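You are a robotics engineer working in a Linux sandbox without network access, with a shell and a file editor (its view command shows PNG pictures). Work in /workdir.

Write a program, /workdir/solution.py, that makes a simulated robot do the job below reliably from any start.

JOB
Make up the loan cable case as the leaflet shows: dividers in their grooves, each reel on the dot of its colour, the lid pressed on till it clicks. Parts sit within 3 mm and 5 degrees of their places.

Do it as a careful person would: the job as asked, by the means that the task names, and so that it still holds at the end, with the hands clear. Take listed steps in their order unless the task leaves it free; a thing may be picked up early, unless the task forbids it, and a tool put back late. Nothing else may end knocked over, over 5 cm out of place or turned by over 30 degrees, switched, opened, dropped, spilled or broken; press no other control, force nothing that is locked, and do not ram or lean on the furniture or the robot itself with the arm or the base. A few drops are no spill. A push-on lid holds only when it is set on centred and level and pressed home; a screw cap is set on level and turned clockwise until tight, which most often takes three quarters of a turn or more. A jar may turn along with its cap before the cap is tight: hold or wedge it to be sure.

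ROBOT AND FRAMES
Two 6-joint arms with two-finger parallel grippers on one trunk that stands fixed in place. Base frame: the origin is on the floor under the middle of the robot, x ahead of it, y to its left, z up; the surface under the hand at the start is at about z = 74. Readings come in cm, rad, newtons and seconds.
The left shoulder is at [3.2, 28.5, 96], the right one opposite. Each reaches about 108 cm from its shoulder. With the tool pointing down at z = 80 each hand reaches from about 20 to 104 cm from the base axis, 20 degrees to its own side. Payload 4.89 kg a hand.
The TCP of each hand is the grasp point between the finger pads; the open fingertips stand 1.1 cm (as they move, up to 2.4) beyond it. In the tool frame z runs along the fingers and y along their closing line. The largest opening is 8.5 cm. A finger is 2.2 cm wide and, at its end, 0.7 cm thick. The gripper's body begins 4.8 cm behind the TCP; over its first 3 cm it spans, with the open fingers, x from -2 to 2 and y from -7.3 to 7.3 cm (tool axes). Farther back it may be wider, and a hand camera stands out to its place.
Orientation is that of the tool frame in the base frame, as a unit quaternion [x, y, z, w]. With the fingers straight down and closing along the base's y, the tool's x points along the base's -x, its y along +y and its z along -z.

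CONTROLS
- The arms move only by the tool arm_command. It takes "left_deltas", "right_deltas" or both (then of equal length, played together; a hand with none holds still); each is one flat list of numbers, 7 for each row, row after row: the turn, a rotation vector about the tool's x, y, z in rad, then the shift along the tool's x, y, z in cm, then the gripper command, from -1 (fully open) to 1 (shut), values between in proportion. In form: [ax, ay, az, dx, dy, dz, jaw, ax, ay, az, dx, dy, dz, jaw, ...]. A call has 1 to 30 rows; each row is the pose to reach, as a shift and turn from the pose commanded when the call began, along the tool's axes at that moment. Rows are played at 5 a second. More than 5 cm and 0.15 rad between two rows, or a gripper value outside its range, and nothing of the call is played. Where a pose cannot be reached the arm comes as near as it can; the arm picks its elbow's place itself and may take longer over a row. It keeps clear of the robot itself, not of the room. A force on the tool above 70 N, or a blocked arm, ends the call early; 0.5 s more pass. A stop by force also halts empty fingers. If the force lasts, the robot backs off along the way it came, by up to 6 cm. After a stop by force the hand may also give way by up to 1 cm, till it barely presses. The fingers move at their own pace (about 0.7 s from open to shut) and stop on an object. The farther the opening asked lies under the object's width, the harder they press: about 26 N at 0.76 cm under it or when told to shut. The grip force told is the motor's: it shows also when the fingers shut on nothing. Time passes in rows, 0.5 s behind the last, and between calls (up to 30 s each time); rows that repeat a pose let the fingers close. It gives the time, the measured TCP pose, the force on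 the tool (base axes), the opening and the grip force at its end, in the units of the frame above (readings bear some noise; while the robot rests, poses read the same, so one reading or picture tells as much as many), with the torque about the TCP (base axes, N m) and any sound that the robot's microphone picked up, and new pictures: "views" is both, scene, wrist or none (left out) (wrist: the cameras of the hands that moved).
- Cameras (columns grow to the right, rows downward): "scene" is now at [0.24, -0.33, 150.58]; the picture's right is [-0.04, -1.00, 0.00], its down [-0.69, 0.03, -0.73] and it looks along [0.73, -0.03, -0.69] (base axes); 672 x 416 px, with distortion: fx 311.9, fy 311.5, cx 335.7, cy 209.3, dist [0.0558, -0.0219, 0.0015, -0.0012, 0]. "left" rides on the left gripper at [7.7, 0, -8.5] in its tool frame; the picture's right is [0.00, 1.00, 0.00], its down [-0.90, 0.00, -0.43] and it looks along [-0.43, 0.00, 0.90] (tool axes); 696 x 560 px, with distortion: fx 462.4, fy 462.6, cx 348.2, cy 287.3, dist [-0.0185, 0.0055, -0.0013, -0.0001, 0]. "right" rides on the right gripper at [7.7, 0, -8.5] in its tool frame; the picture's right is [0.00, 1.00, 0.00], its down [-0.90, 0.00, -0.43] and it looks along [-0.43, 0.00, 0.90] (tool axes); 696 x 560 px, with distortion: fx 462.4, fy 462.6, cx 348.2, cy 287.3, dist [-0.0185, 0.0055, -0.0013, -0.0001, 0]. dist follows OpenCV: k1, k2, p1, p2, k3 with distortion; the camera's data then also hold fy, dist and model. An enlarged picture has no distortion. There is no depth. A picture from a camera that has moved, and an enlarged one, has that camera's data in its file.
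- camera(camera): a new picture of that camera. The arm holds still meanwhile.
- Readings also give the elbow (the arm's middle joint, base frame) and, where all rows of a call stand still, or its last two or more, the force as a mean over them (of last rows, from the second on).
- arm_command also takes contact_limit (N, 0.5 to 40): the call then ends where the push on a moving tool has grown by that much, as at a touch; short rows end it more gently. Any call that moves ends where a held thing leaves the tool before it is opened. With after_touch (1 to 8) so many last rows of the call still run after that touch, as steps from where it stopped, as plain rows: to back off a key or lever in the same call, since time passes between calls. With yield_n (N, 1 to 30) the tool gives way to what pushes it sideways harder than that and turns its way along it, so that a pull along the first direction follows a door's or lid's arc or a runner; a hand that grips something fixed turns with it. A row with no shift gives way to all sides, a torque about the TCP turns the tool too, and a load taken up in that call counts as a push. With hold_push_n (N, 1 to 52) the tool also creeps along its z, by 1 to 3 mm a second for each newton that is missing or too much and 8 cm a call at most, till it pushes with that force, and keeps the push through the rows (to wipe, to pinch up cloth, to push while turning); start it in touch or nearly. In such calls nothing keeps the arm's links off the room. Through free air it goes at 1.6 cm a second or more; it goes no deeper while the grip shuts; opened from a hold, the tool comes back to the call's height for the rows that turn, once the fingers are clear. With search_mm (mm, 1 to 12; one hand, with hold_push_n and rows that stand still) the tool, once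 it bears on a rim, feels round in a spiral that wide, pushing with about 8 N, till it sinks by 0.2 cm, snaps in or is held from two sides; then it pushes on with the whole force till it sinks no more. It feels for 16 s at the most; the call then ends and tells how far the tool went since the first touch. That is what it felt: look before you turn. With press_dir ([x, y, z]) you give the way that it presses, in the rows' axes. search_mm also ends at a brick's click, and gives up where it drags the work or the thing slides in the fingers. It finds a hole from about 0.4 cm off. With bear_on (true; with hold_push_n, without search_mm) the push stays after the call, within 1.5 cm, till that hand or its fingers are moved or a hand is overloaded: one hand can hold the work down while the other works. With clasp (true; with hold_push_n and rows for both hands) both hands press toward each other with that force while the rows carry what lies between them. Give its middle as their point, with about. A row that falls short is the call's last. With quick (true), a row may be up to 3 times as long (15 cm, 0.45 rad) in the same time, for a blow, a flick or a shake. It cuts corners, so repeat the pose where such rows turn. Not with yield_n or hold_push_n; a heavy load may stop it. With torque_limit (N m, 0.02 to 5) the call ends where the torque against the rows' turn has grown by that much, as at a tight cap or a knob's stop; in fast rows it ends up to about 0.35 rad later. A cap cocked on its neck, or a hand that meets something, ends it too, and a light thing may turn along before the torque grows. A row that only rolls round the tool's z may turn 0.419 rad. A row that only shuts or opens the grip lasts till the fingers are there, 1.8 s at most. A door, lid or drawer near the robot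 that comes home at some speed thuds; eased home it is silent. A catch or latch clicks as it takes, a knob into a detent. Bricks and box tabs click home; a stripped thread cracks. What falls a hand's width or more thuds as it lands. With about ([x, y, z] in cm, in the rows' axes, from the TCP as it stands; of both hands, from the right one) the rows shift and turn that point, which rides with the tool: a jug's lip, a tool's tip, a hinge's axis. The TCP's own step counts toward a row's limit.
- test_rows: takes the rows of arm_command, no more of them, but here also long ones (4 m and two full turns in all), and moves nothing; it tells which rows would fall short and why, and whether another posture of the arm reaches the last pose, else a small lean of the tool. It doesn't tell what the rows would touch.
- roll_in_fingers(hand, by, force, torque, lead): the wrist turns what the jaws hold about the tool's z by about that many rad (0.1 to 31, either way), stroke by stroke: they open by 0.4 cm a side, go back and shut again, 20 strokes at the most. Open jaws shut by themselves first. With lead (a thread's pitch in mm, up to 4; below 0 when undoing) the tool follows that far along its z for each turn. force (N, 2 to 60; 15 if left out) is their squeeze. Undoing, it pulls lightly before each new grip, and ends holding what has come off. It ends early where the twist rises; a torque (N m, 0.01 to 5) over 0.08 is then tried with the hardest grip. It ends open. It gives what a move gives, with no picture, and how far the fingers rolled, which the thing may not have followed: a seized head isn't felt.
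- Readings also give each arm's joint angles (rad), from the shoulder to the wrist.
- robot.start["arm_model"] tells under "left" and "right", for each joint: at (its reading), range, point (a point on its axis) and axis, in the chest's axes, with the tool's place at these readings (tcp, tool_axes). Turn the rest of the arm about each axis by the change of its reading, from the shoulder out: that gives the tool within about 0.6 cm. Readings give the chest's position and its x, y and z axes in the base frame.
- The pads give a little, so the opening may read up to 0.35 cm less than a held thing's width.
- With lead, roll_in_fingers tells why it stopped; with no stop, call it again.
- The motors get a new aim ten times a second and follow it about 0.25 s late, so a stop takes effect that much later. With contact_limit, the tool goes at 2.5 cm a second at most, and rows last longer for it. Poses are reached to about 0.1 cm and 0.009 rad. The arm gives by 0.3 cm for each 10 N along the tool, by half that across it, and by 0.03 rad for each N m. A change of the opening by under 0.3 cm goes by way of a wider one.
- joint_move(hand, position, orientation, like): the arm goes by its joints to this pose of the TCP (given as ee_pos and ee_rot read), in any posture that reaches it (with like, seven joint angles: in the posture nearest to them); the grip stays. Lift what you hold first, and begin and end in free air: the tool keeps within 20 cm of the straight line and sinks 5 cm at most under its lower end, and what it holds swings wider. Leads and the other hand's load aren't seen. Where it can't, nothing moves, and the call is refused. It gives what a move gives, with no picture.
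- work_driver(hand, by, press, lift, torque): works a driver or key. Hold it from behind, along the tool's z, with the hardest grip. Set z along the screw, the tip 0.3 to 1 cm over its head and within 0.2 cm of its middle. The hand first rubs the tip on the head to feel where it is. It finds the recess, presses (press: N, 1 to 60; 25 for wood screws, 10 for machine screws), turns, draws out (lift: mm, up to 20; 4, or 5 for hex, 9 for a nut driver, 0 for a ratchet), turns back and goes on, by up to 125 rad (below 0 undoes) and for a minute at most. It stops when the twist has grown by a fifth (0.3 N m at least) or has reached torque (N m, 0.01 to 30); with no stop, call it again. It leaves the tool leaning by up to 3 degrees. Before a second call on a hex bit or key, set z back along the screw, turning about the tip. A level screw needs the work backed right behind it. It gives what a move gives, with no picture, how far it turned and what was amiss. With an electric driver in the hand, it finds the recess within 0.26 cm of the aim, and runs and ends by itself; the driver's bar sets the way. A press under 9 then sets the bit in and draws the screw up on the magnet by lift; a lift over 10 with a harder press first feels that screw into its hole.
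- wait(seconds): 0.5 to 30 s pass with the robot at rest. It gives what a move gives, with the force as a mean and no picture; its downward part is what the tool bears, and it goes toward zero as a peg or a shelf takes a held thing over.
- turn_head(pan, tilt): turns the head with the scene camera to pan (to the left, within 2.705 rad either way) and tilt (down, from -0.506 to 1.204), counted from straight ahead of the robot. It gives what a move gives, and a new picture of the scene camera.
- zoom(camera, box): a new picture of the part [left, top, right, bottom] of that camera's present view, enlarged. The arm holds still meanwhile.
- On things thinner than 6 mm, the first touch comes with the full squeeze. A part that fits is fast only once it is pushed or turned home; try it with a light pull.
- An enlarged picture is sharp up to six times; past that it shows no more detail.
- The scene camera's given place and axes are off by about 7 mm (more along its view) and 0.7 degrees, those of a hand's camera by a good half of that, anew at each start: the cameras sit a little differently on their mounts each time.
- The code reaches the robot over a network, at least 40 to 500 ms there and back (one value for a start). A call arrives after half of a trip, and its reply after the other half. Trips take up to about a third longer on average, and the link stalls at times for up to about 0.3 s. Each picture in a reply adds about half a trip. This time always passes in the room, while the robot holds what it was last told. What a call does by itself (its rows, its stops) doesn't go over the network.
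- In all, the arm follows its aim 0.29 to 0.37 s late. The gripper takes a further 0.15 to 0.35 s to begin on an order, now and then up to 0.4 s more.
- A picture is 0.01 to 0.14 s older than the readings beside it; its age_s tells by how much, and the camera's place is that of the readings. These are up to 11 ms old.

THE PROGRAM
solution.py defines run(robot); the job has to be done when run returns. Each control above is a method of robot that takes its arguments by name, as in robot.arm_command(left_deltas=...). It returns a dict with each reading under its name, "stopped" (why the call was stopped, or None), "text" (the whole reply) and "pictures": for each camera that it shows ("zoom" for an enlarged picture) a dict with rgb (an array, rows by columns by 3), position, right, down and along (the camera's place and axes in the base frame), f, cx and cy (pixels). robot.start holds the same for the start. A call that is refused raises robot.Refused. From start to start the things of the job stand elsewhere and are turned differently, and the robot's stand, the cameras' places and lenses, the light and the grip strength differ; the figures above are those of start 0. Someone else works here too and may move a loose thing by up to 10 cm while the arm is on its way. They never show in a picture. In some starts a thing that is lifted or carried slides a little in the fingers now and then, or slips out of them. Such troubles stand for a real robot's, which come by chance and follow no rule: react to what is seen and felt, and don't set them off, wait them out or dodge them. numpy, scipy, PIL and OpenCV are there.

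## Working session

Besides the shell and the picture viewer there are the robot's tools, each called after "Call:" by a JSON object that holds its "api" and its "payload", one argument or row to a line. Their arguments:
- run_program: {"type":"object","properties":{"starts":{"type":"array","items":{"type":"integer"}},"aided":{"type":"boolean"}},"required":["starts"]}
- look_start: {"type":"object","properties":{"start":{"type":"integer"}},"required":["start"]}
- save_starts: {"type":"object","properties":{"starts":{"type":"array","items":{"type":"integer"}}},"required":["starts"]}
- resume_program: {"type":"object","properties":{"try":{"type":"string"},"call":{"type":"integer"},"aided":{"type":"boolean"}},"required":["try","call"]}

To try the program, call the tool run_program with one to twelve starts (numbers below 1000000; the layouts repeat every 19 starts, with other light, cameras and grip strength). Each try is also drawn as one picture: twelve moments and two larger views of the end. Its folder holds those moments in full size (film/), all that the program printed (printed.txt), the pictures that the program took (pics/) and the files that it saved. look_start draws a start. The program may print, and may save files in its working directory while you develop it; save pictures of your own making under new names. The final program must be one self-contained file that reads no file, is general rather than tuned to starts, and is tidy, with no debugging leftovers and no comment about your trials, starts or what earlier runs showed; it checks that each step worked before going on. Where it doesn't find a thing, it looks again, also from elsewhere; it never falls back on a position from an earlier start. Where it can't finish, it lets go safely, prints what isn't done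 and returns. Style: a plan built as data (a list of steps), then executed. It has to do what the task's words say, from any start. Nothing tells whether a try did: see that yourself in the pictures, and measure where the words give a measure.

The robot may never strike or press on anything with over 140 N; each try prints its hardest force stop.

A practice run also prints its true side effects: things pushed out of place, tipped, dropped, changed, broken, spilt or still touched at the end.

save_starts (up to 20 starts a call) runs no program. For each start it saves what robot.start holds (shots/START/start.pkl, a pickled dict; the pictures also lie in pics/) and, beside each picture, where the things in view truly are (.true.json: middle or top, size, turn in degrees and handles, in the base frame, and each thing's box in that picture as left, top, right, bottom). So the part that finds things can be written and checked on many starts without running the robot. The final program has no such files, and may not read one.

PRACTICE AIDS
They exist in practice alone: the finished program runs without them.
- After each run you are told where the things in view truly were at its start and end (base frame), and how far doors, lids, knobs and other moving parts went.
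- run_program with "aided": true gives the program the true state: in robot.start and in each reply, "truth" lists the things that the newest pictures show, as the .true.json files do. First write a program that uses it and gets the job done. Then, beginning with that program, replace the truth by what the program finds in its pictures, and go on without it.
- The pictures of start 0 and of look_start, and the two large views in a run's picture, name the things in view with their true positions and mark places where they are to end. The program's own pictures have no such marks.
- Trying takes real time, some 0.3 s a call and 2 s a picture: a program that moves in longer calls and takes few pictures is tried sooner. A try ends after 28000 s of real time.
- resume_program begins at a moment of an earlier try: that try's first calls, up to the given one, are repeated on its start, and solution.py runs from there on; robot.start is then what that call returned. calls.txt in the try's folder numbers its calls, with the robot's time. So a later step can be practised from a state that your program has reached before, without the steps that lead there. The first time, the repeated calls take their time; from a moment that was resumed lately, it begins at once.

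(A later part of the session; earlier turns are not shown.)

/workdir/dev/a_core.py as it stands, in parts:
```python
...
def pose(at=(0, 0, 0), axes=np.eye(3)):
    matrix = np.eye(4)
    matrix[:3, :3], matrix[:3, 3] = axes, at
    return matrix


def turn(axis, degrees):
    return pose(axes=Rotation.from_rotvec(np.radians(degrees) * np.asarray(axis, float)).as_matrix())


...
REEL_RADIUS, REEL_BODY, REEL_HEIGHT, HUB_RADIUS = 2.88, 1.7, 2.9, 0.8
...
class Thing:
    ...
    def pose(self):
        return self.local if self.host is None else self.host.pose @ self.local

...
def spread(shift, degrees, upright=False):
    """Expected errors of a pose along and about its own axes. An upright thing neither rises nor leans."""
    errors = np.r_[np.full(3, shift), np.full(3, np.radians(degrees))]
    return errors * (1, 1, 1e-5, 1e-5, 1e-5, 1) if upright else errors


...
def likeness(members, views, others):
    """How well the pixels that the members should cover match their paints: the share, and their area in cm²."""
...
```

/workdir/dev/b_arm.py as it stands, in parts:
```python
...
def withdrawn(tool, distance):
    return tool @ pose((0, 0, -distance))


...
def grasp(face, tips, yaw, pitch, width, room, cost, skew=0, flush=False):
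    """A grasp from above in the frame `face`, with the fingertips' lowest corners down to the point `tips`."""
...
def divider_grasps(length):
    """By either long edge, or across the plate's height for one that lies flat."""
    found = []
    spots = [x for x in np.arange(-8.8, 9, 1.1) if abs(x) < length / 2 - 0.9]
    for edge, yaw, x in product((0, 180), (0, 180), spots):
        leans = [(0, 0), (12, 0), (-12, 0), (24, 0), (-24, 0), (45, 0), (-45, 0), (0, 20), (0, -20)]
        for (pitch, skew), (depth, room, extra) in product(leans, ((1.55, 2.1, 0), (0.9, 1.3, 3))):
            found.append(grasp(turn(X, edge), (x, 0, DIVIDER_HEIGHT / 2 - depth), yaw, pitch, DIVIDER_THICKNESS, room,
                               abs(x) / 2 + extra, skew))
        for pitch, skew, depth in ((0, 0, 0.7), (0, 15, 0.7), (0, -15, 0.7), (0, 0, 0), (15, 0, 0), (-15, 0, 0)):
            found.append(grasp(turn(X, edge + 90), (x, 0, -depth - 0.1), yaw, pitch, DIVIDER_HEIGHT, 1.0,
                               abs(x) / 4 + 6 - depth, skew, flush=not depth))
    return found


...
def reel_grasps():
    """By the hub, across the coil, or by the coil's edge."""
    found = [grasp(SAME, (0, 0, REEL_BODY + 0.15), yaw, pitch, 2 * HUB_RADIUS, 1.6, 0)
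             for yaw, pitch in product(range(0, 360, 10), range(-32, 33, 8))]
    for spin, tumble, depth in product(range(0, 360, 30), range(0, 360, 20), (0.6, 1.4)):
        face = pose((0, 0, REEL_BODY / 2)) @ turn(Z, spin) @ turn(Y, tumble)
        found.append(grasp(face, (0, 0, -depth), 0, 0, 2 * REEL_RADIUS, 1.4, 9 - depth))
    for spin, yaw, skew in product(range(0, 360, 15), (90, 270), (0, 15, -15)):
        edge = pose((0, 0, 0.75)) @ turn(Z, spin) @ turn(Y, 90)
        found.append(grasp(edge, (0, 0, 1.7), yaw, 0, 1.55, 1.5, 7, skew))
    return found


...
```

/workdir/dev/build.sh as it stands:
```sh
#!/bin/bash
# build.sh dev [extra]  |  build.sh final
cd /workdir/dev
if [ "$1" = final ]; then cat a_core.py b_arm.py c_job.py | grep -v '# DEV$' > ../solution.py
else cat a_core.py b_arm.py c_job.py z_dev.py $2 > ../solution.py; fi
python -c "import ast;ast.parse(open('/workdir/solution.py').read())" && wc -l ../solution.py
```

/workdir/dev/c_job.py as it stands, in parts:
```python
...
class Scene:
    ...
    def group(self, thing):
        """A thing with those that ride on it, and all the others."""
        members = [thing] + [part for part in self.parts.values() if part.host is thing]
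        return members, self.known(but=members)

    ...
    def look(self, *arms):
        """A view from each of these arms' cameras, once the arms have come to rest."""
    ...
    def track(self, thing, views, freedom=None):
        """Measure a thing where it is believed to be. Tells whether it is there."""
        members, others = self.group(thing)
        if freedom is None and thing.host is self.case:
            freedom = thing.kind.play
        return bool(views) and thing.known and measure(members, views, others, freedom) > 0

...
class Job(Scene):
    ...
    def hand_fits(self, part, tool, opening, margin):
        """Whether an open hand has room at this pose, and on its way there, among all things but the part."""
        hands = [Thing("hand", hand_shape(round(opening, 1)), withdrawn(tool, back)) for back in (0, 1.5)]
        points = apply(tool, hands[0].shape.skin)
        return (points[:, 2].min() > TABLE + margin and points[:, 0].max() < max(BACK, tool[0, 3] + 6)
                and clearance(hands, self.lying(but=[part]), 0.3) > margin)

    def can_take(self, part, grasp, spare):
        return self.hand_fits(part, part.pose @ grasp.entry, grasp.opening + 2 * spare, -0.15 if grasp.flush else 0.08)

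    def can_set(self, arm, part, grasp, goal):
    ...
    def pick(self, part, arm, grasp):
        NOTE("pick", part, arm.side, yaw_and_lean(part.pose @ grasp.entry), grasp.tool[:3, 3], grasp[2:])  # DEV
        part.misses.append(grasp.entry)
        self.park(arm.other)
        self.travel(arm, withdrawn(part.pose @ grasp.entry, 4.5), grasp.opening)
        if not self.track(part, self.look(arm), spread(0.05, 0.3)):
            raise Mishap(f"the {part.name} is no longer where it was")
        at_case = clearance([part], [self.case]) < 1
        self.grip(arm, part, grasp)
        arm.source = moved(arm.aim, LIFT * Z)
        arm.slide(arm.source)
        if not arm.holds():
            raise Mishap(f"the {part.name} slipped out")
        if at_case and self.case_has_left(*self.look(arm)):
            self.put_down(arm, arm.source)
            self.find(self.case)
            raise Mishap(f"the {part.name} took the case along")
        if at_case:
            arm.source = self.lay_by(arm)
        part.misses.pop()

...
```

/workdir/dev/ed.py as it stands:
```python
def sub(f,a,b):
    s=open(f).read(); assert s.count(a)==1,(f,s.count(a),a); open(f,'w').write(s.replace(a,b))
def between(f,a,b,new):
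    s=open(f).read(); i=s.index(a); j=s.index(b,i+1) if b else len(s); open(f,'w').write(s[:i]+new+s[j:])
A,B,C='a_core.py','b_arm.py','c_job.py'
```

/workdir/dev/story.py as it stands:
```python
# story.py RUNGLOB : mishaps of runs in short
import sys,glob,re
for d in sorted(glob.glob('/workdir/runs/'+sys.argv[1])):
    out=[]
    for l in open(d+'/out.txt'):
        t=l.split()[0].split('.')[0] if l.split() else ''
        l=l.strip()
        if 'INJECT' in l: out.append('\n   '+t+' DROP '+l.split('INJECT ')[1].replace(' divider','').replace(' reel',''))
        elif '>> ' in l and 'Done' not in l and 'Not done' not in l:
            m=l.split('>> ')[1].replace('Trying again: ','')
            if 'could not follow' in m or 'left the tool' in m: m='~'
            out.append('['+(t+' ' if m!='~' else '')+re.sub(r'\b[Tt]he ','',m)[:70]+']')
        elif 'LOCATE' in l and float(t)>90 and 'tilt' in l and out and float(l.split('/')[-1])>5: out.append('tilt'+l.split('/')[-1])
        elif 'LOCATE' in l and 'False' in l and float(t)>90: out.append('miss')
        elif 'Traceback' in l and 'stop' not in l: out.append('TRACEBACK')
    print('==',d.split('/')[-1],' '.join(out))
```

```bash
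cd /workdir/dev && cat > /tmp/e.py <<'EOF'
from ed import *
sub(B,'''        for pitch, skew, depth in ((0, 0, 0.7), (0, 15, 0.7), (0, -15, 0.7), (0, 0, 0), (15, 0, 0), (-15, 0, 0)):
''','''        # Only the corners of pitched pads get under the bevelled edge of a plate that lies on something.
        for pitch, skew, depth in (*product((0,), (0, 15, -15), (0.7,)), *product((15, -15, 23, -23), (0,), (0,))):
''')
sub(B,'''        edge = pose((0, 0, 0.75)) @ turn(Z, spin) @ turn(Y, 90)
        found.append(grasp(edge, (0, 0, 1.7), yaw, 0, 1.55, 1.5, 7, skew))
''','''        edge = pose((0, 0, REEL_BODY / 2)) @ turn(Z, spin) @ turn(Y, 90)
        found.append(grasp(edge, (0, 0, 1.7), yaw, 0, REEL_BODY, 1.4, 5, skew))
''')
sub(C,'''        return self.hand_fits(part, part.pose @ grasp.entry, grasp.opening + 2 * spare, -0.15 if grasp.flush else 0.08)
''','''        tool = withdrawn(part.pose @ grasp.entry, 0.25 * grasp.flush)
        return self.hand_fits(part, tool, grasp.opening + 2 * spare, 0.08)
''')
sub(C,'''        if not self.track(part, self.look(arm), spread(0.05, 0.3)):
''','''        views, (members, others) = self.look(arm), self.group(part)
        if not self.track(part, views, spread(0.05, 0.3)) and likeness(members, views, others)[0] < 0.85:
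''')
EOF
PYTHONPATH=. python /tmp/e.py && python mk_resume.py 016_start31:65:1 016_start33:208:5 016_start34:81:1 016_start35:255:4 016_start40:215:3 && ./build.sh dev x_resume.py
```

```text
1723 ../solution.py
```

Call:
{"api": "resume_program", "payload": {
  "try": "016_start31",
  "call": 65,
  "aided": true
}}

```text
start 31: the program ran to its end; ended at 248 s after 65 calls; force stops 0; side effects: none; picture: runs/021_start31/film.png
truly, at the start (base frame, cm): loan cable case middle [83.1, 0.4, 75.8], turned -119.0 degrees; yellow cable reel middle [67.6, -30.8, 75.4], turned -148.0 degrees; green cable reel middle [81.6, -20.7, 75.4], turned -47.0 degrees; white cable reel middle [68.4, -18.1, 75.4], turned 60.0 degrees; blue cable reel middle [94.3, -34.7, 75.4], turned 125.0 degrees; orange cable reel middle [95.5, -21.1, 75.4], turned -130.0 degrees; red cable reel middle [80.4, -32.8, 75.4], turned -52.0 degrees; long divider middle [77.3, 27.0, 76.5], turned -110.0 degrees; short divider middle [68.8, 30.1, 76.5], turned -110.0 degrees; short divider middle [73.0, 28.5, 76.5], turned -110.0 degrees; clear case lid middle [91.4, 31.3, 75.3], turned -79.0 degrees; divider stand middle [73.0, 28.5, 75.0], turned -110.0 degrees
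truly, at the end (base frame, cm): loan cable case middle [83.2, 0.6, 75.8], turned -119.0 degrees; yellow cable reel middle [67.6, -30.8, 75.4], turned -148.0 degrees; green cable reel middle [81.6, -20.7, 75.4], turned -47.0 degrees; white cable reel middle [68.4, -18.1, 75.4], turned 60.0 degrees; blue cable reel middle [94.3, -34.7, 75.4], turned 125.0 degrees; orange cable reel middle [95.5, -21.1, 75.4], turned -130.0 degrees; red cable reel middle [80.4, -32.8, 75.4], turned -52.0 degrees; long divider middle [83.2, 0.6, 75.7], turned 61.0 degrees; short divider middle [68.8, 30.1, 76.5], turned -110.0 degrees; short divider middle [73.0, 28.6, 76.5], turned -110.0 degrees; clear case lid middle [91.4, 31.3, 75.3], turned -79.0 degrees; divider stand middle [73.0, 28.6, 75.0], turned -110.0 degrees
216 The long divider caught on its way in; lifting it again.
END t=248 calls=65 pics=19 cpu=9
```

Call:
{"api": "resume_program", "payload": {
  "try": "016_start34",
  "call": 81,
  "aided": true
}}

```text
start 34: the program ran to its end; ended at 245 s after 51 calls; force stops 0; side effects: none; picture: runs/022_start34/film.png
truly, at the start (base frame, cm): loan cable case middle [81.5, -1.5, 75.8], turned -89.0 degrees; yellow cable reel middle [70.6, -30.9, 75.4], turned -127.0 degrees; green cable reel middle [81.2, -19.5, 75.4], turned -68.0 degrees; white cable reel middle [71.8, -20.9, 75.4], turned 46.0 degrees; blue cable reel middle [94.7, -30.8, 75.4], turned 144.0 degrees; orange cable reel middle [96.2, -18.3, 75.4], turned -121.0 degrees; red cable reel middle [83.5, -33.2, 75.4], turned -58.0 degrees; long divider middle [75.3, 21.5, 76.5], turned -100.0 degrees; short divider middle [66.4, 23.1, 76.5], turned -100.0 degrees; short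 divider middle [70.8, 22.3, 76.5], turned -100.0 degrees; clear case lid middle [88.5, 29.4, 75.3], turned -92.0 degrees; divider stand middle [70.8, 22.3, 75.0], turned -100.0 degrees
truly, at the end (base frame, cm): loan cable case middle [81.6, -1.5, 75.8], turned -89.0 degrees; yellow cable reel middle [70.6, -30.9, 75.4], turned -127.0 degrees; green cable reel middle [81.2, -19.5, 75.4], turned -68.0 degrees; white cable reel middle [71.8, -20.9, 75.4], turned 46.0 degrees; blue cable reel middle [94.7, -30.8, 75.4], turned 144.0 degrees; orange cable reel middle [96.2, -18.3, 75.4], turned -121.0 degrees; red cable reel middle [83.5, -33.2, 75.4], turned -58.0 degrees; long divider middle [81.6, -1.6, 75.7], turned -89.0 degrees; short divider middle [66.4, 23.1, 76.5], turned -100.0 degrees; short divider middle [70.9, 22.6, 76.5], turned -100.0 degrees; clear case lid middle [88.5, 29.4, 75.3], turned -92.0 degrees; divider stand middle [70.9, 22.3, 75.0], turned -100.0 degrees
END t=245 calls=51 pics=14 cpu=4
```

Call:
{"api": "resume_program", "payload": {
  "try": "016_start35",
  "call": 255,
  "aided": true
}}

```text
start 35: the program ran to its end; ended at 591 s after 39 calls; force stops 0; side effects: none; picture: runs/023_start35/film.png
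truly, at the start (base frame, cm): loan cable case middle [85.6, -1.0, 75.8], turned -100.0 degrees; yellow cable reel middle [72.6, -36.3, 75.4], turned -174.0 degrees; green cable reel middle [81.5, -21.0, 75.4], turned -50.0 degrees; white cable reel middle [72.3, -20.2, 75.4], turned 16.0 degrees; blue cable reel middle [93.5, -32.7, 75.4], turned 127.0 degrees; orange cable reel middle [100.3, -13.9, 75.4], turned -145.0 degrees; red cable reel middle [83.8, -31.0, 75.4], turned -38.0 degrees; long divider middle [78.8, 25.1, 76.5], turned -83.0 degrees; short divider middle [69.9, 24.0, 76.5], turned -83.0 degrees; short divider middle [74.3, 24.5, 76.5], turned -83.0 degrees; clear case lid middle [94.8, 31.0, 75.3], turned -90.0 degrees; divider stand middle [74.3, 24.5, 75.0], turned -83.0 degrees
truly, at the end (base frame, cm): loan cable case middle [85.4, -1.3, 75.8], turned -100.0 degrees; yellow cable reel middle [72.6, -36.3, 75.4], turned -174.0 degrees; green cable reel middle [81.5, -21.0, 75.4], turned -50.0 degrees; white cable reel middle [87.5, -8.3, 75.8], turned -100.0 degrees; blue cable reel middle [93.5, -32.7, 75.4], turned 127.0 degrees; orange cable reel middle [100.3, -13.9, 75.4], turned -145.0 degrees; red cable reel middle [83.8, -31.0, 75.4], turned -38.0 degrees; long divider middle [85.4, -1.2, 75.7], turned -100.0 degrees; short divider middle [86.0, 2.1, 75.7], turned -10.0 degrees; short divider middle [84.8, -4.5, 75.7], turned -10.0 degrees; clear case lid middle [94.8, 31.0, 75.3], turned -90.0 degrees; divider stand middle [74.9, 24.6, 75.0], turned -83.0 degrees
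END t=591 calls=39 pics=10 cpu=5
```

```bash
cd /workdir/dev && ./build.sh dev x_drop.py
```

```text
1736 ../solution.py
```

Call:
{"api": "run_program", "payload": {
  "starts": [43,44,45,46,47,48,49,50,51,52,53,54],
  "aided": true
}}

```text
start 43: the program ran to its end; ended at 229 s after 125 calls; force stops 0; side effects: none; picture: runs/024_start43/film.png
truly, at the start (base frame, cm): loan cable case middle [83.9, -0.5, 75.8], turned -64.0 degrees; yellow cable reel middle [70.9, -31.2, 75.4], turned -142.0 degrees; green cable reel middle [81.8, -18.3, 75.4], turned -61.0 degrees; white cable reel middle [68.7, -19.6, 75.4], turned 66.0 degrees; blue cable reel middle [95.5, -33.2, 75.4], turned 127.0 degrees; orange cable reel middle [96.5, -17.6, 75.4], turned -93.0 degrees; red cable reel middle [83.9, -32.6, 75.4], turned -47.0 degrees; long divider middle [76.5, 24.7, 76.5], turned -84.0 degrees; short divider middle [67.5, 23.8, 76.5], turned -84.0 degrees; short divider middle [72.0, 24.2, 76.5], turned -84.0 degrees; clear case lid middle [90.1, 25.9, 75.3], turned -101.0 degrees; divider stand middle [72.0, 24.2, 75.0], turned -84.0 degrees
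truly, at the end (base frame, cm): loan cable case middle [83.9, -0.4, 75.8], turned -64.0 degrees; yellow cable reel middle [70.9, -31.2, 75.4], turned -142.0 degrees; green cable reel middle [81.8, -18.3, 75.4], turned -61.0 degrees; white cable reel middle [68.7, -19.6, 75.4], turned 66.0 degrees; blue cable reel middle [95.5, -33.2, 75.4], turned 127.0 degrees; orange cable reel middle [96.5, -17.6, 75.4], turned -93.0 degrees; red cable reel middle [83.9, -32.6, 75.4], turned -47.0 degrees; long divider middle [83.8, -0.4, 75.7], turned -64.0 degrees; short divider middle [67.5, 23.8, 76.5], turned -84.0 degrees; short divider middle [72.0, 24.3, 76.5], turned -84.0 degrees; clear case lid middle [90.1, 25.9, 75.3], turned -101.0 degrees; divider stand middle [72.0, 24.3, 75.0], turned -84.0 degrees
221 Stopping: too many mishaps while trying to put the first short divider into its grooves.
END t=229 calls=125 pics=33 cpu=24

start 44: the program ran to its end; ended at 1012 s after 548 calls; force stops 0; side effects: none; picture: runs/024_start44/film.png
truly, at the start (base frame, cm): loan cable case middle [86.0, -1.0, 75.8], turned -118.0 degrees; yellow cable reel middle [71.3, -34.7, 75.4], turned -121.0 degrees; green cable reel middle [81.5, -21.0, 75.4], turned -50.0 degrees; white cable reel middle [70.6, -24.6, 75.4], turned 75.0 degrees; blue cable reel middle [101.8, -27.6, 75.4], turned 145.0 degrees; orange cable reel middle [91.2, -24.2, 75.4], turned -140.0 degrees; red cable reel middle [84.8, -34.3, 75.4], turned -22.0 degrees; long divider middle [77.6, 24.8, 76.5], turned -64.0 degrees; short divider middle [69.5, 20.9, 76.5], turned -64.0 degrees; short divider middle [73.5, 22.9, 76.5], turned -64.0 degrees; clear case lid middle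 [93.8, 23.6, 75.3], turned -94.0 degrees; divider stand middle [73.5, 22.9, 75.0], turned -64.0 degrees
truly, at the end (base frame, cm): loan cable case middle [86.0, -1.2, 75.8], turned -119.0 degrees; yellow cable reel middle [92.2, 3.1, 75.8], turned -119.0 degrees; green cable reel middle [88.9, -2.8, 75.8], turned -119.0 degrees; white cable reel middle [85.7, -8.5, 75.8], turned -119.0 degrees; blue cable reel middle [86.2, 6.3, 75.8], turned -121.0 degrees; orange cable reel middle [83.1, 0.3, 75.8], turned -120.0 degrees; red cable reel middle [80.0, -5.4, 75.8], turned -119.0 degrees; long divider middle [86.0, -1.2, 75.7], turned 61.0 degrees; short divider middle [87.7, 1.7, 75.7], turned -29.0 degrees; short divider middle [84.4, -4.1, 75.7], turned -29.0 degrees; clear case lid middle [86.0, -1.2, 78.2], turned -119.0 degrees; divider stand middle [73.5, 22.9, 75.0], turned -65.0 degrees
END t=1012 calls=548 pics=136 cpu=58

start 45: the program ran to its end; ended at 1062 s after 577 calls; force stops 0; side effects: none; picture: runs/024_start45/film.png
truly, at the start (base frame, cm): loan cable case middle [81.6, 1.2, 75.8], turned -97.0 degrees; yellow cable reel middle [68.8, -32.9, 75.4], turned -137.0 degrees; green cable reel middle [81.8, -20.3, 75.4], turned -56.0 degrees; white cable reel middle [69.0, -18.3, 75.4], turned 33.0 degrees; blue cable reel middle [93.3, -33.7, 75.4], turned 140.0 degrees; orange cable reel middle [92.0, -18.1, 75.4], turned -123.0 degrees; red cable reel middle [79.3, -29.8, 75.4], turned -26.0 degrees; long divider middle [80.4, 28.5, 76.5], turned -98.0 degrees; short divider middle [71.5, 29.8, 76.5], turned -98.0 degrees; short divider middle [75.9, 29.1, 76.5], turned -98.0 degrees; clear case lid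 middle [94.1, 25.6, 75.3], turned -95.0 degrees; divider stand middle [75.9, 29.1, 75.0], turned -98.0 degrees
truly, at the end (base frame, cm): loan cable case middle [81.6, 1.5, 75.8], turned -98.0 degrees; yellow cable reel middle [85.8, 7.5, 75.8], turned -98.0 degrees; green cable reel middle [84.9, 0.9, 75.8], turned -98.0 degrees; white cable reel middle [84.0, -5.7, 75.8], turned -99.0 degrees; blue cable reel middle [79.2, 8.5, 75.8], turned -98.0 degrees; orange cable reel middle [78.3, 2.0, 75.8], turned -99.0 degrees; red cable reel middle [77.4, -4.6, 75.8], turned -98.0 degrees; long divider middle [81.6, 1.5, 75.7], turned 82.0 degrees; short divider middle [82.0, 4.8, 75.7], turned 172.0 degrees; short divider middle [81.1, -1.8, 75.7], turned 172.0 degrees; clear case lid middle [81.6, 1.5, 78.2], turned -98.0 degrees; divider stand middle [76.3, 29.1, 75.0], turned -97.0 degrees
END t=1061 calls=577 pics=145 cpu=60

start 46: the program ran to its end; ended at 1055 s after 578 calls; force stops 0; side effects: none; picture: runs/024_start46/film.png
truly, at the start (base frame, cm): loan cable case middle [79.4, -1.7, 75.8], turned -127.0 degrees; yellow cable reel middle [71.8, -34.7, 75.4], turned -135.0 degrees; green cable reel middle [81.5, -21.0, 75.4], turned -50.0 degrees; white cable reel middle [71.2, -22.8, 75.4], turned 28.0 degrees; blue cable reel middle [103.1, -24.7, 75.4], turned 137.0 degrees; orange cable reel middle [92.1, -24.5, 75.4], turned -134.0 degrees; red cable reel middle [81.8, -31.8, 75.4], turned -23.0 degrees; long divider middle [76.8, 29.9, 76.5], turned -93.0 degrees; short divider middle [67.8, 30.3, 76.5], turned -93.0 degrees; short divider middle [72.3, 30.1, 76.5], turned -93.0 degrees; clear case lid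 middle [89.3, 31.3, 75.3], turned -96.0 degrees; divider stand middle [72.3, 30.1, 75.0], turned -93.0 degrees
truly, at the end (base frame, cm): loan cable case middle [79.2, -2.2, 75.8], turned -127.0 degrees; yellow cable reel middle [85.7, 1.1, 75.8], turned -126.0 degrees; green cable reel middle [81.8, -4.3, 75.8], turned -127.0 degrees; white cable reel middle [77.9, -9.5, 75.8], turned -127.0 degrees; blue cable reel middle [80.6, 5.2, 75.8], turned -127.0 degrees; orange cable reel middle [76.5, -0.3, 75.8], turned -127.0 degrees; red cable reel middle [72.5, -5.5, 75.8], turned -127.0 degrees; long divider middle [79.2, -2.2, 75.7], turned -127.0 degrees; short divider middle [81.2, 0.5, 75.7], turned 143.0 degrees; short divider middle [77.2, -4.9, 75.7], turned 143.0 degrees; clear case lid middle [79.2, -2.2, 78.2], turned -127.0 degrees; divider stand middle [72.0, 30.2, 75.0], turned -94.0 degrees
END t=1055 calls=578 pics=146 cpu=57

start 47: the program ran to its end; ended at 1243 s after 659 calls; force stops 0; side effects: none; picture: runs/024_start47/film.png
truly, at the start (base frame, cm): loan cable case middle [77.0, -0.5, 75.8], turned -89.0 degrees; yellow cable reel middle [68.4, -33.1, 75.4], turned -158.0 degrees; green cable reel middle [81.3, -21.2, 75.4], turned -26.0 degrees; white cable reel middle [69.4, -18.5, 75.4], turned 71.0 degrees; blue cable reel middle [98.1, -31.9, 75.4], turned 129.0 degrees; orange cable reel middle [92.9, -16.8, 75.4], turned -136.0 degrees; red cable reel middle [82.7, -32.3, 75.4], turned -63.0 degrees; long divider middle [78.5, 23.4, 76.5], turned -114.0 degrees; short divider middle [70.2, 27.1, 76.5], turned -114.0 degrees; short divider middle [74.4, 25.2, 76.5], turned -114.0 degrees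; clear case lid middle [93.1, 22.3, 75.3], turned -95.0 degrees; divider stand middle [74.4, 25.2, 75.0], turned -114.0 degrees
truly, at the end (base frame, cm): loan cable case middle [77.0, -0.7, 75.8], turned -88.0 degrees; yellow cable reel middle [80.1, 6.1, 75.8], turned -88.0 degrees; green cable reel middle [80.2, -0.6, 75.8], turned -89.0 degrees; white cable reel middle [80.5, -7.2, 75.8], turned -88.0 degrees; blue cable reel middle [73.4, 5.8, 75.8], turned -92.0 degrees; orange cable reel middle [73.7, -0.7, 75.8], turned -89.0 degrees; red cable reel middle [73.8, -7.4, 75.8], turned -87.0 degrees; long divider middle [77.0, -0.7, 75.7], turned 92.0 degrees; short divider middle [76.9, 2.6, 75.7], turned -178.0 degrees; short divider middle [77.0, -4.0, 75.7], turned 2.0 degrees; clear case lid middle [77.0, -0.7, 78.2], turned -88.0 degrees; divider stand middle [74.4, 25.2, 75.0], turned -113.0 degrees
END t=1243 calls=659 pics=164 cpu=77

start 48: the program ran to its end; ended at 1127 s after 540 calls; force stops 0; side effects: none; picture: runs/024_start48/film.png
truly, at the start (base frame, cm): loan cable case middle [79.0, -1.7, 75.8], turned -79.0 degrees; yellow cable reel middle [70.4, -33.2, 75.4], turned -169.0 degrees; green cable reel middle [81.8, -20.4, 75.4], turned -23.0 degrees; white cable reel middle [69.9, -19.9, 75.4], turned 73.0 degrees; blue cable reel middle [99.0, -32.5, 75.4], turned 121.0 degrees; orange cable reel middle [94.2, -7.8, 75.4], turned -96.0 degrees; red cable reel middle [85.1, -29.7, 75.4], turned -68.0 degrees; long divider middle [75.6, 20.9, 76.5], turned -110.0 degrees; short divider middle [67.1, 24.0, 76.5], turned -110.0 degrees; short divider middle [71.3, 22.4, 76.5], turned -110.0 degrees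; clear case lid middle [91.8, 26.2, 75.3], turned -70.0 degrees; divider stand middle [71.3, 22.4, 75.0], turned -110.0 degrees
truly, at the end (base frame, cm): loan cable case middle [73.4, 2.2, 75.8], turned -80.0 degrees; yellow cable reel middle [75.6, 9.4, 75.8], turned -82.0 degrees; green cable reel middle [76.7, 2.8, 75.8], turned -81.0 degrees; white cable reel middle [77.8, -3.8, 75.8], turned -80.0 degrees; blue cable reel middle [69.0, 8.2, 75.8], turned -80.0 degrees; orange cable reel middle [70.1, 1.6, 75.8], turned -82.0 degrees; red cable reel middle [71.2, -4.9, 75.8], turned -81.0 degrees; long divider middle [73.4, 2.2, 75.7], turned -81.0 degrees; short divider middle [72.9, 5.5, 75.7], turned -170.0 degrees; short divider middle [73.9, -1.1, 75.7], turned -170.0 degrees; clear case lid middle [73.4, 2.2, 78.2], turned -80.0 degrees; divider stand middle [71.5, 22.4, 75.0], turned -111.0 degrees
END t=1127 calls=540 pics=139 cpu=59

start 49: the program ran to its end; ended at 1341 s after 658 calls; force stops 0; side effects: none; picture: runs/024_start49/film.png
truly, at the start (base frame, cm): loan cable case middle [85.1, 1.6, 75.8], turned -122.0 degrees; yellow cable reel middle [69.6, -34.2, 75.4], turned -149.0 degrees; green cable reel middle [81.8, -19.5, 75.4], turned -45.0 degrees; white cable reel middle [70.5, -23.5, 75.4], turned 66.0 degrees; blue cable reel middle [93.3, -35.1, 75.4], turned 128.0 degrees; orange cable reel middle [93.0, -23.0, 75.4], turned -157.0 degrees; red cable reel middle [82.4, -33.4, 75.4], turned -54.0 degrees; long divider middle [79.2, 28.8, 76.5], turned -74.0 degrees; short divider middle [70.6, 26.2, 76.5], turned -74.0 degrees; short divider middle [74.9, 27.5, 76.5], turned -74.0 degrees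; clear case lid middle [92.6, 29.8, 75.3], turned -85.0 degrees; divider stand middle [74.9, 27.5, 75.0], turned -74.0 degrees
truly, at the end (base frame, cm): loan cable case middle [88.8, -7.4, 75.8], turned -115.0 degrees; yellow cable reel middle [69.6, -34.2, 75.4], turned -149.0 degrees; green cable reel middle [81.8, -19.5, 75.4], turned -45.0 degrees; white cable reel middle [70.5, -23.5, 75.4], turned 66.0 degrees; blue cable reel middle [93.3, -35.1, 75.4], turned 128.0 degrees; orange cable reel middle [93.0, -23.0, 75.4], turned -157.0 degrees; red cable reel middle [82.4, -33.4, 75.4], turned -54.0 degrees; long divider middle [88.8, -7.3, 75.7], turned 65.0 degrees; short divider middle [87.4, -10.4, 75.7], turned -24.0 degrees; short divider middle [73.3, 27.1, 74.1], turned -96.0 degrees; clear case lid middle [92.6, 29.8, 75.3], turned -85.0 degrees; divider stand middle [73.3, 40.8, 75.0], turned -73.0 degrees
1335 Stopping: too many mishaps while trying to put the second short divider into its grooves.
END t=1341 calls=658 pics=194 cpu=158

start 50: the program ran to its end; ended at 902 s after 411 calls; force stops 0; side effects: none; picture: runs/024_start50/film.png
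truly, at the start (base frame, cm): loan cable case middle [83.1, 0.4, 75.8], turned -119.0 degrees; yellow cable reel middle [67.6, -30.8, 75.4], turned -148.0 degrees; green cable reel middle [81.6, -20.7, 75.4], turned -47.0 degrees; white cable reel middle [68.4, -18.1, 75.4], turned 60.0 degrees; blue cable reel middle [94.3, -34.7, 75.4], turned 125.0 degrees; orange cable reel middle [95.5, -21.1, 75.4], turned -130.0 degrees; red cable reel middle [80.4, -32.8, 75.4], turned -52.0 degrees; long divider middle [77.3, 27.0, 76.5], turned -110.0 degrees; short divider middle [68.8, 30.1, 76.5], turned -110.0 degrees; short divider middle [73.0, 28.5, 76.5], turned -110.0 degrees; clear case lid middle [91.4, 31.3, 75.3], turned -79.0 degrees; divider stand middle [73.0, 28.5, 75.0], turned -110.0 degrees
truly, at the end (base frame, cm): loan cable case middle [83.2, 0.5, 75.8], turned -119.0 degrees; yellow cable reel middle [89.4, 4.7, 75.8], turned -120.0 degrees; green cable reel middle [86.0, -1.1, 75.8], turned -120.0 degrees; white cable reel middle [82.8, -7.0, 75.8], turned -120.0 degrees; blue cable reel middle [83.6, 7.9, 75.8], turned -121.0 degrees; orange cable reel middle [80.3, 2.1, 75.8], turned -120.0 degrees; red cable reel middle [77.1, -3.7, 75.8], turned -120.0 degrees; long divider middle [83.2, 0.5, 75.7], turned -119.0 degrees; short divider middle [84.9, 3.4, 75.7], turned 151.0 degrees; short divider middle [81.5, -2.4, 75.7], turned 151.0 degrees; clear case lid middle [83.2, 0.5, 78.2], turned -119.0 degrees; divider stand middle [73.0, 28.6, 75.0], turned -110.0 degrees
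END t=902 calls=411 pics=106 cpu=42

start 51: the program ran to its end; ended at 1379 s after 743 calls; force stops 0; side effects: none; picture: runs/024_start51/film.png
truly, at the start (base frame, cm): loan cable case middle [84.3, -2.4, 75.8], turned -95.0 degrees; yellow cable reel middle [70.3, -32.2, 75.4], turned -141.0 degrees; green cable reel middle [81.8, -20.4, 75.4], turned -48.0 degrees; white cable reel middle [71.0, -22.7, 75.4], turned 18.0 degrees; blue cable reel middle [91.3, -31.0, 75.4], turned 111.0 degrees; orange cable reel middle [92.2, -21.2, 75.4], turned -149.0 degrees; red cable reel middle [79.8, -32.5, 75.4], turned -19.0 degrees; long divider middle [77.3, 23.3, 76.5], turned -108.0 degrees; short divider middle [68.8, 26.1, 76.5], turned -108.0 degrees; short divider middle [73.1, 24.7, 76.5], turned -108.0 degrees; clear case lid middle [91.8, 27.6, 75.3], turned -96.0 degrees; divider stand middle [73.1, 24.7, 75.0], turned -108.0 degrees
truly, at the end (base frame, cm): loan cable case middle [84.2, -2.5, 75.8], turned -94.0 degrees; yellow cable reel middle [88.1, 3.8, 75.8], turned -95.0 degrees; green cable reel middle [87.5, -2.9, 75.8], turned -96.0 degrees; white cable reel middle [87.1, -9.4, 75.8], turned -94.0 degrees; blue cable reel middle [81.5, 4.3, 75.8], turned -95.0 degrees; orange cable reel middle [80.9, -2.2, 75.8], turned -95.0 degrees; red cable reel middle [80.4, -8.9, 75.8], turned -95.0 degrees; long divider middle [84.2, -2.5, 75.7], turned 86.0 degrees; short divider middle [84.4, 0.8, 75.7], turned 176.0 degrees; short divider middle [83.9, -5.8, 75.7], turned -4.0 degrees; clear case lid middle [84.2, -2.5, 78.2], turned -94.0 degrees; divider stand middle [73.4, 24.5, 75.0], turned -109.0 degrees
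END t=1379 calls=743 pics=194 cpu=70

start 52: the program ran to its end; ended at 855 s after 460 calls; force stops 0; side effects: none; picture: runs/024_start52/film.png
truly, at the start (base frame, cm): loan cable case middle [86.3, -0.1, 75.8], turned -73.0 degrees; yellow cable reel middle [68.9, -33.6, 75.4], turned -160.0 degrees; green cable reel middle [81.5, -21.0, 75.4], turned -50.0 degrees; white cable reel middle [68.7, -21.0, 75.4], turned 65.0 degrees; blue cable reel middle [94.2, -32.9, 75.4], turned 127.0 degrees; orange cable reel middle [92.3, -21.4, 75.4], turned -153.0 degrees; red cable reel middle [81.6, -35.6, 75.4], turned -44.0 degrees; long divider middle [79.6, 31.2, 76.5], turned -72.0 degrees; short divider middle [71.0, 28.4, 76.5], turned -72.0 degrees; short divider middle [75.3, 29.8, 76.5], turned -72.0 degrees; clear case lid middle [97.4, 29.4, 75.3], turned -83.0 degrees; divider stand middle [75.3, 29.8, 75.0], turned -72.0 degrees
truly, at the end (base frame, cm): loan cable case middle [86.1, -0.1, 75.8], turned -73.0 degrees; yellow cable reel middle [87.6, 7.3, 75.8], turned -73.0 degrees; green cable reel middle [89.2, 0.8, 75.8], turned -75.0 degrees; white cable reel middle [91.1, -5.5, 75.8], turned -74.0 degrees; blue cable reel middle [81.0, 5.3, 75.8], turned -75.0 degrees; orange cable reel middle [82.9, -1.1, 75.8], turned -75.0 degrees; red cable reel middle [84.8, -7.5, 75.8], turned -74.0 degrees; long divider middle [86.1, -0.1, 75.7], turned -73.0 degrees; short divider middle [85.1, 3.1, 75.7], turned 17.0 degrees; short divider middle [87.0, -3.3, 75.7], turned 17.0 degrees; clear case lid middle [86.1, -0.1, 78.2], turned -73.0 degrees; divider stand middle [75.5, 29.9, 75.0], turned -72.0 degrees
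END t=855 calls=460 pics=120 cpu=51

start 53: the program ran to its end; ended at 1282 s after 652 calls; force stops 0; side effects: none; picture: runs/024_start53/film.png
truly, at the start (base frame, cm): loan cable case middle [81.5, -1.5, 75.8], turned -89.0 degrees; yellow cable reel middle [70.6, -30.9, 75.4], turned -127.0 degrees; green cable reel middle [81.2, -19.5, 75.4], turned -68.0 degrees; white cable reel middle [71.8, -20.9, 75.4], turned 46.0 degrees; blue cable reel middle [94.7, -30.8, 75.4], turned 144.0 degrees; orange cable reel middle [96.2, -18.3, 75.4], turned -121.0 degrees; red cable reel middle [83.5, -33.2, 75.4], turned -58.0 degrees; long divider middle [75.3, 21.5, 76.5], turned -100.0 degrees; short divider middle [66.4, 23.1, 76.5], turned -100.0 degrees; short divider middle [70.8, 22.3, 76.5], turned -100.0 degrees; clear case lid middle [88.5, 29.4, 75.3], turned -92.0 degrees; divider stand middle [70.8, 22.3, 75.0], turned -100.0 degrees
truly, at the end (base frame, cm): loan cable case middle [80.9, 0.3, 75.8], turned -93.0 degrees; yellow cable reel middle [84.6, 6.7, 75.8], turned -93.0 degrees; green cable reel middle [84.1, 0.2, 75.8], turned -92.0 degrees; white cable reel middle [83.9, -6.6, 75.8], turned -92.0 degrees; blue cable reel middle [77.9, 7.1, 75.8], turned -94.0 degrees; orange cable reel middle [77.6, 0.5, 75.8], turned -93.0 degrees; red cable reel middle [77.3, -6.2, 75.8], turned -94.0 degrees; long divider middle [80.9, 0.3, 75.7], turned 87.0 degrees; short divider middle [81.1, 3.6, 75.7], turned 177.0 degrees; short divider middle [80.8, -3.0, 75.7], turned 177.0 degrees; clear case lid middle [80.9, 0.3, 78.2], turned -93.0 degrees; divider stand middle [71.2, 22.2, 75.0], turned -100.0 degrees
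END t=1282 calls=652 pics=165 cpu=82

start 54: the program ran to its end; ended at 843 s after 452 calls; force stops 0; side effects: none; picture: runs/024_start54/film.png
truly, at the start (base frame, cm): loan cable case middle [85.6, -1.0, 75.8], turned -100.0 degrees; yellow cable reel middle [72.6, -36.3, 75.4], turned -174.0 degrees; green cable reel middle [81.5, -21.0, 75.4], turned -50.0 degrees; white cable reel middle [72.3, -20.2, 75.4], turned 16.0 degrees; blue cable reel middle [93.5, -32.7, 75.4], turned 127.0 degrees; orange cable reel middle [100.3, -13.9, 75.4], turned -145.0 degrees; red cable reel middle [83.8, -31.0, 75.4], turned -38.0 degrees; long divider middle [78.8, 25.1, 76.5], turned -83.0 degrees; short divider middle [69.9, 24.0, 76.5], turned -83.0 degrees; short divider middle [74.3, 24.5, 76.5], turned -83.0 degrees; clear case lid middle [94.8, 31.0, 75.3], turned -90.0 degrees; divider stand middle [74.3, 24.5, 75.0], turned -83.0 degrees
truly, at the end (base frame, cm): loan cable case middle [85.4, -1.0, 75.8], turned -99.0 degrees; yellow cable reel middle [89.8, 5.0, 75.8], turned -102.0 degrees; green cable reel middle [88.5, -1.6, 75.8], turned -100.0 degrees; white cable reel middle [87.6, -8.2, 75.8], turned -101.0 degrees; blue cable reel middle [83.2, 6.0, 75.8], turned -100.0 degrees; orange cable reel middle [82.1, -0.5, 75.8], turned -100.0 degrees; red cable reel middle [81.1, -6.9, 75.8], turned -97.0 degrees; long divider middle [85.4, -1.1, 75.7], turned -100.0 degrees; short divider middle [85.9, 2.2, 75.7], turned -10.0 degrees; short divider middle [84.8, -4.3, 75.7], turned -9.0 degrees; clear case lid middle [85.4, -1.0, 78.2], turned -99.0 degrees; divider stand middle [74.3, 24.5, 75.0], turned -82.0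 degrees
END t=843 calls=452 pics=119 cpu=48
```

```bash
cd /workdir/dev && python story.py '024_*' | cut -c1-1500; tail -45 ../runs/024_start43/out.txt | grep -v "measure#" | cut -c1-220 | head -30
```

```text
== 024_start43 
   123 DROP long row 11 dist 0.0 [131 long divider slipped out.] tilt10 [201 right arm finds no way.] [203 right arm finds no way.] [204 right arm finds no way.] [206 right arm finds no way.] [207 right arm finds no way.] [208 right arm finds no way.] [209 right arm finds no way.] [211 right arm finds no way.] [212 right arm finds no way.] [213 right arm finds no way.] [214 right arm finds no way.] [216 right arm finds no way.] [217 right arm finds no way.] [218 right arm finds no way.] [219 right arm finds no way.] [221 right arm finds no way.] [221 Stopping: too many mishaps while trying to put first short divider int]
== 024_start44 
   112 DROP long row 16 dist 4.3 [~] tilt93 
   271 DROP first short row 12 dist 0.0 [281 first short divider slipped out.] tilt90 [649 fingers missed red reel.] 
   739 DROP orange row 9 dist 4.7 [~] 
   822 DROP blue row 12 dist 7.4 [~] tilt8 
   918 DROP lid row 8 dist 7.0 [~] miss
== 024_start45 
   124 DROP long row 7 dist 5.0 [~] tilt97 
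   268 DROP first short row 4 dist 22.2 [~] tilt76 
   457 DROP white row 9 dist 10.3 [~] 
   612 DROP green row 9 dist 4.8 [~] tilt6 
   751 DROP red row 1 dist 22.7 [~] 
   992 DROP lid row 3 dist 19.7 [~] tilt9
== 024_start46 [~] [404 green reel is no longer where it was.] [~] [558 yellow reel caught on its way in; lifting it again.] 
   605 DROP red row 12 dist 7.0 [~] miss tilt151 tilt151 [885 blue reel slipped out.] 
   985 DROP lid row 12 dist 7.0 [~]
== 024_start47 
   129 DROP long row 2 dist 8.3 [~] tilt90 
   274 DROP first short row 8 dist 11.2 [~] tilt82 [462 white reel is no longer where it was.] 
   502 DROP white row 14 dist 11.1 [~] 
   686 DROP green row 5 dist 10.3 [~] miss tilt90 tilt90 [841 yellow reel slipped out.] [~] 
   962 DROP red row 9 dist 4.8 [~] tilt52 
   1168 DROP lid row 9 dist 7.0 [~]
== 024_start48 
   138 DROP long row 11 dist 11.4 [~] tilt90 [229 long divider took case along.] tilt90 [439 second short divider slipped out.] tilt8 
   611 DROP green row 8 dist 4.7 [~] tilt6
== 024_start49 
   123 DROP long row 3 dist 23.7 [~] tilt110 tilt14 
   254 DROP first short row 8 dist 10.2 [~] [288 case is no longer where it was.] miss tilt90 [432 there is no way to grasp second short divider.] miss tilt90 miss miss miss tilt90 tilt90 [568 second short divider is no longer where it was.] tilt90 [586 there is no way to grasp second short divider.] tilt90 [628 fingers missed second short divider.] miss tilt90 miss miss miss tilt90 tilt90 [773 fingers missed second short divider.] miss tilt90 miss miss miss tilt90 tilt90 [895 there is no way to grasp second short divider.] tilt90 [914 there is no way to grasp second short divider.] tilt90 [949 second short divider is no longer where it was.] tilt90 [970 there is no way to grasp second short divider.]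 tilt90 [993 there is no way to grasp second short divider.] miss tilt90 tilt90 [1049 there is no way to grasp second short divider.] tilt90 [1081 second short divider is no longer where it was.] miss tilt90 miss miss miss tilt90 tilt90 [1233 fingers missed second short divider.] tilt90 [1259 second short divider is no longer where it was.] tilt90 [1303 fingers missed second short divider.] tilt90 [1335 second short divider is no longer where it was.] [1335 Stopping: too many mishaps while trying to put second short divider in]
== 024_start50 
   215 DROP first short row 14 dist 2.2 [~] tilt88
== 024_start51 
   124 DROP long row 2 dist 9.6 [~] tilt88 
   277 DROP first short row 16 dist 2.3 [~] tilt91 [384 first short divider caught on its way in; lifting it again.] [387 first short divider has shifted in fingers.] [431 first short divider caught on its way in; lifting it again.] [446 first short divider caught on its way in; lifting it again.] [464 first short divider caught on its way in; lifting it again.] [466 first short divider does not go in.] [505 first short divider caught on its way in; lifting it again.] [520 first short divider caught on its way in; lifting it again.] [534 first short divider caught on its way in; lifting it again.] [536 first short divider does not go in.] tilt90 
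   941 DROP red row 11 dist 0.0 [951 red reel slipped out.] [1035 orange reel is no longer where it was.] 
   1201 DROP lid row 10 dist 7.2 [~] [1258 lid took case along.] [1310 lid took case along.]
== 024_start52 
   117 DROP long row 11 dist 4.9 [~] tilt13 
   216 DROP first short row 12 dist 5.3 [~] tilt79 [692 blue reel is no longer where it was.]
== 024_start53 
   126 DROP long row 13 dist 11.4 [140 long divider slipped out.] [233 long divider took case along.] [300 long divider took case along.] [342 fingers missed long divider.] [405 long divider took case along.] [449 fingers missed long divider.] [511 long divider took case along.] [574 long divider took case along.] tilt6 
   791 DROP white row 4 dist 15.2 [~] 
   885 DROP green row 8 dist 0.0 [896 green reel slipped out.] tilt31 
   1036 DROP red row 11 dist 2.3 [~]
== 024_start54 
   182 DROP first short row 15 dist 2.0 [~] tilt90 [355 second short divider caught on its way in; lifting it again.] [402 white reel is no longer where it was.]
 195.2   STAGE long divider 0 [-0.04  0.01 -0.03] [0.01 0.16 0.15]
 196.8     play#103 r 1  [83.82 -0.36 77.93] yaw -64 [0. 0.] e [-0.04  0.06 -0.03] 0.3 w 0.27 F [0.0, -1.1, 1.1]  
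 198.7     play#104 r 3  [83.83 -0.35 78.01] yaw -64 [ 1. -0.] e [-0.03  0.07  0.05] 0.6 w 1.62 F [-0.4, -0.9, 0.2]  
 200.2     play#105 r 3  [83.75 -0.51 82.03] yaw -64 [ 0. -0.] e [-0.11 -0.09  0.07] 0.5 w 1.62 F [0.9, -0.7, 0.3]  
 201.5 >> Done: put the long divider into its grooves.
 201.5 >> Trying again: the right arm finds no way.
 203.6 >> Trying again: the right arm finds no way.
 204.8 >> Trying again: the right arm finds no way.
 206.1 >> Trying again: the right arm finds no way.
 207.3 >> Trying again: the right arm finds no way.
 208.6 >> Trying again: the right arm finds no way.
 209.9 >> Trying again: the right arm finds no way.
 211.1 >> Trying again: the right arm finds no way.
 212.4 >> Trying again: the right arm finds no way.
 213.7 >> Trying again: the right arm finds no way.
 214.9 >> Trying again: the right arm finds no way.
 216.2 >> Trying again: the right arm finds no way.
 217.4 >> Trying again: the right arm finds no way.
 218.7 >> Trying again: the right arm finds no way.
 219.9 >> Trying again: the right arm finds no way.
 221.2 >> Trying again: the right arm finds no way.
 221.2   stop Traceback (most recent call last):
  File "solution.py", line 1620, in run
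    job.perform(remaining[0])
    ~~~~~~~~~~~^^^^^^^^^^^^^^
  File "solution.py", line 1587, in perform
    raise Unfinished(f"too many mishaps while trying to {step.words}")
<run_path>.Unfinished: too many mishaps while trying to put the first short divider into its grooves

 221.2 >> Stopping: too many mishaps while trying to put the first short divider into its grooves.
```

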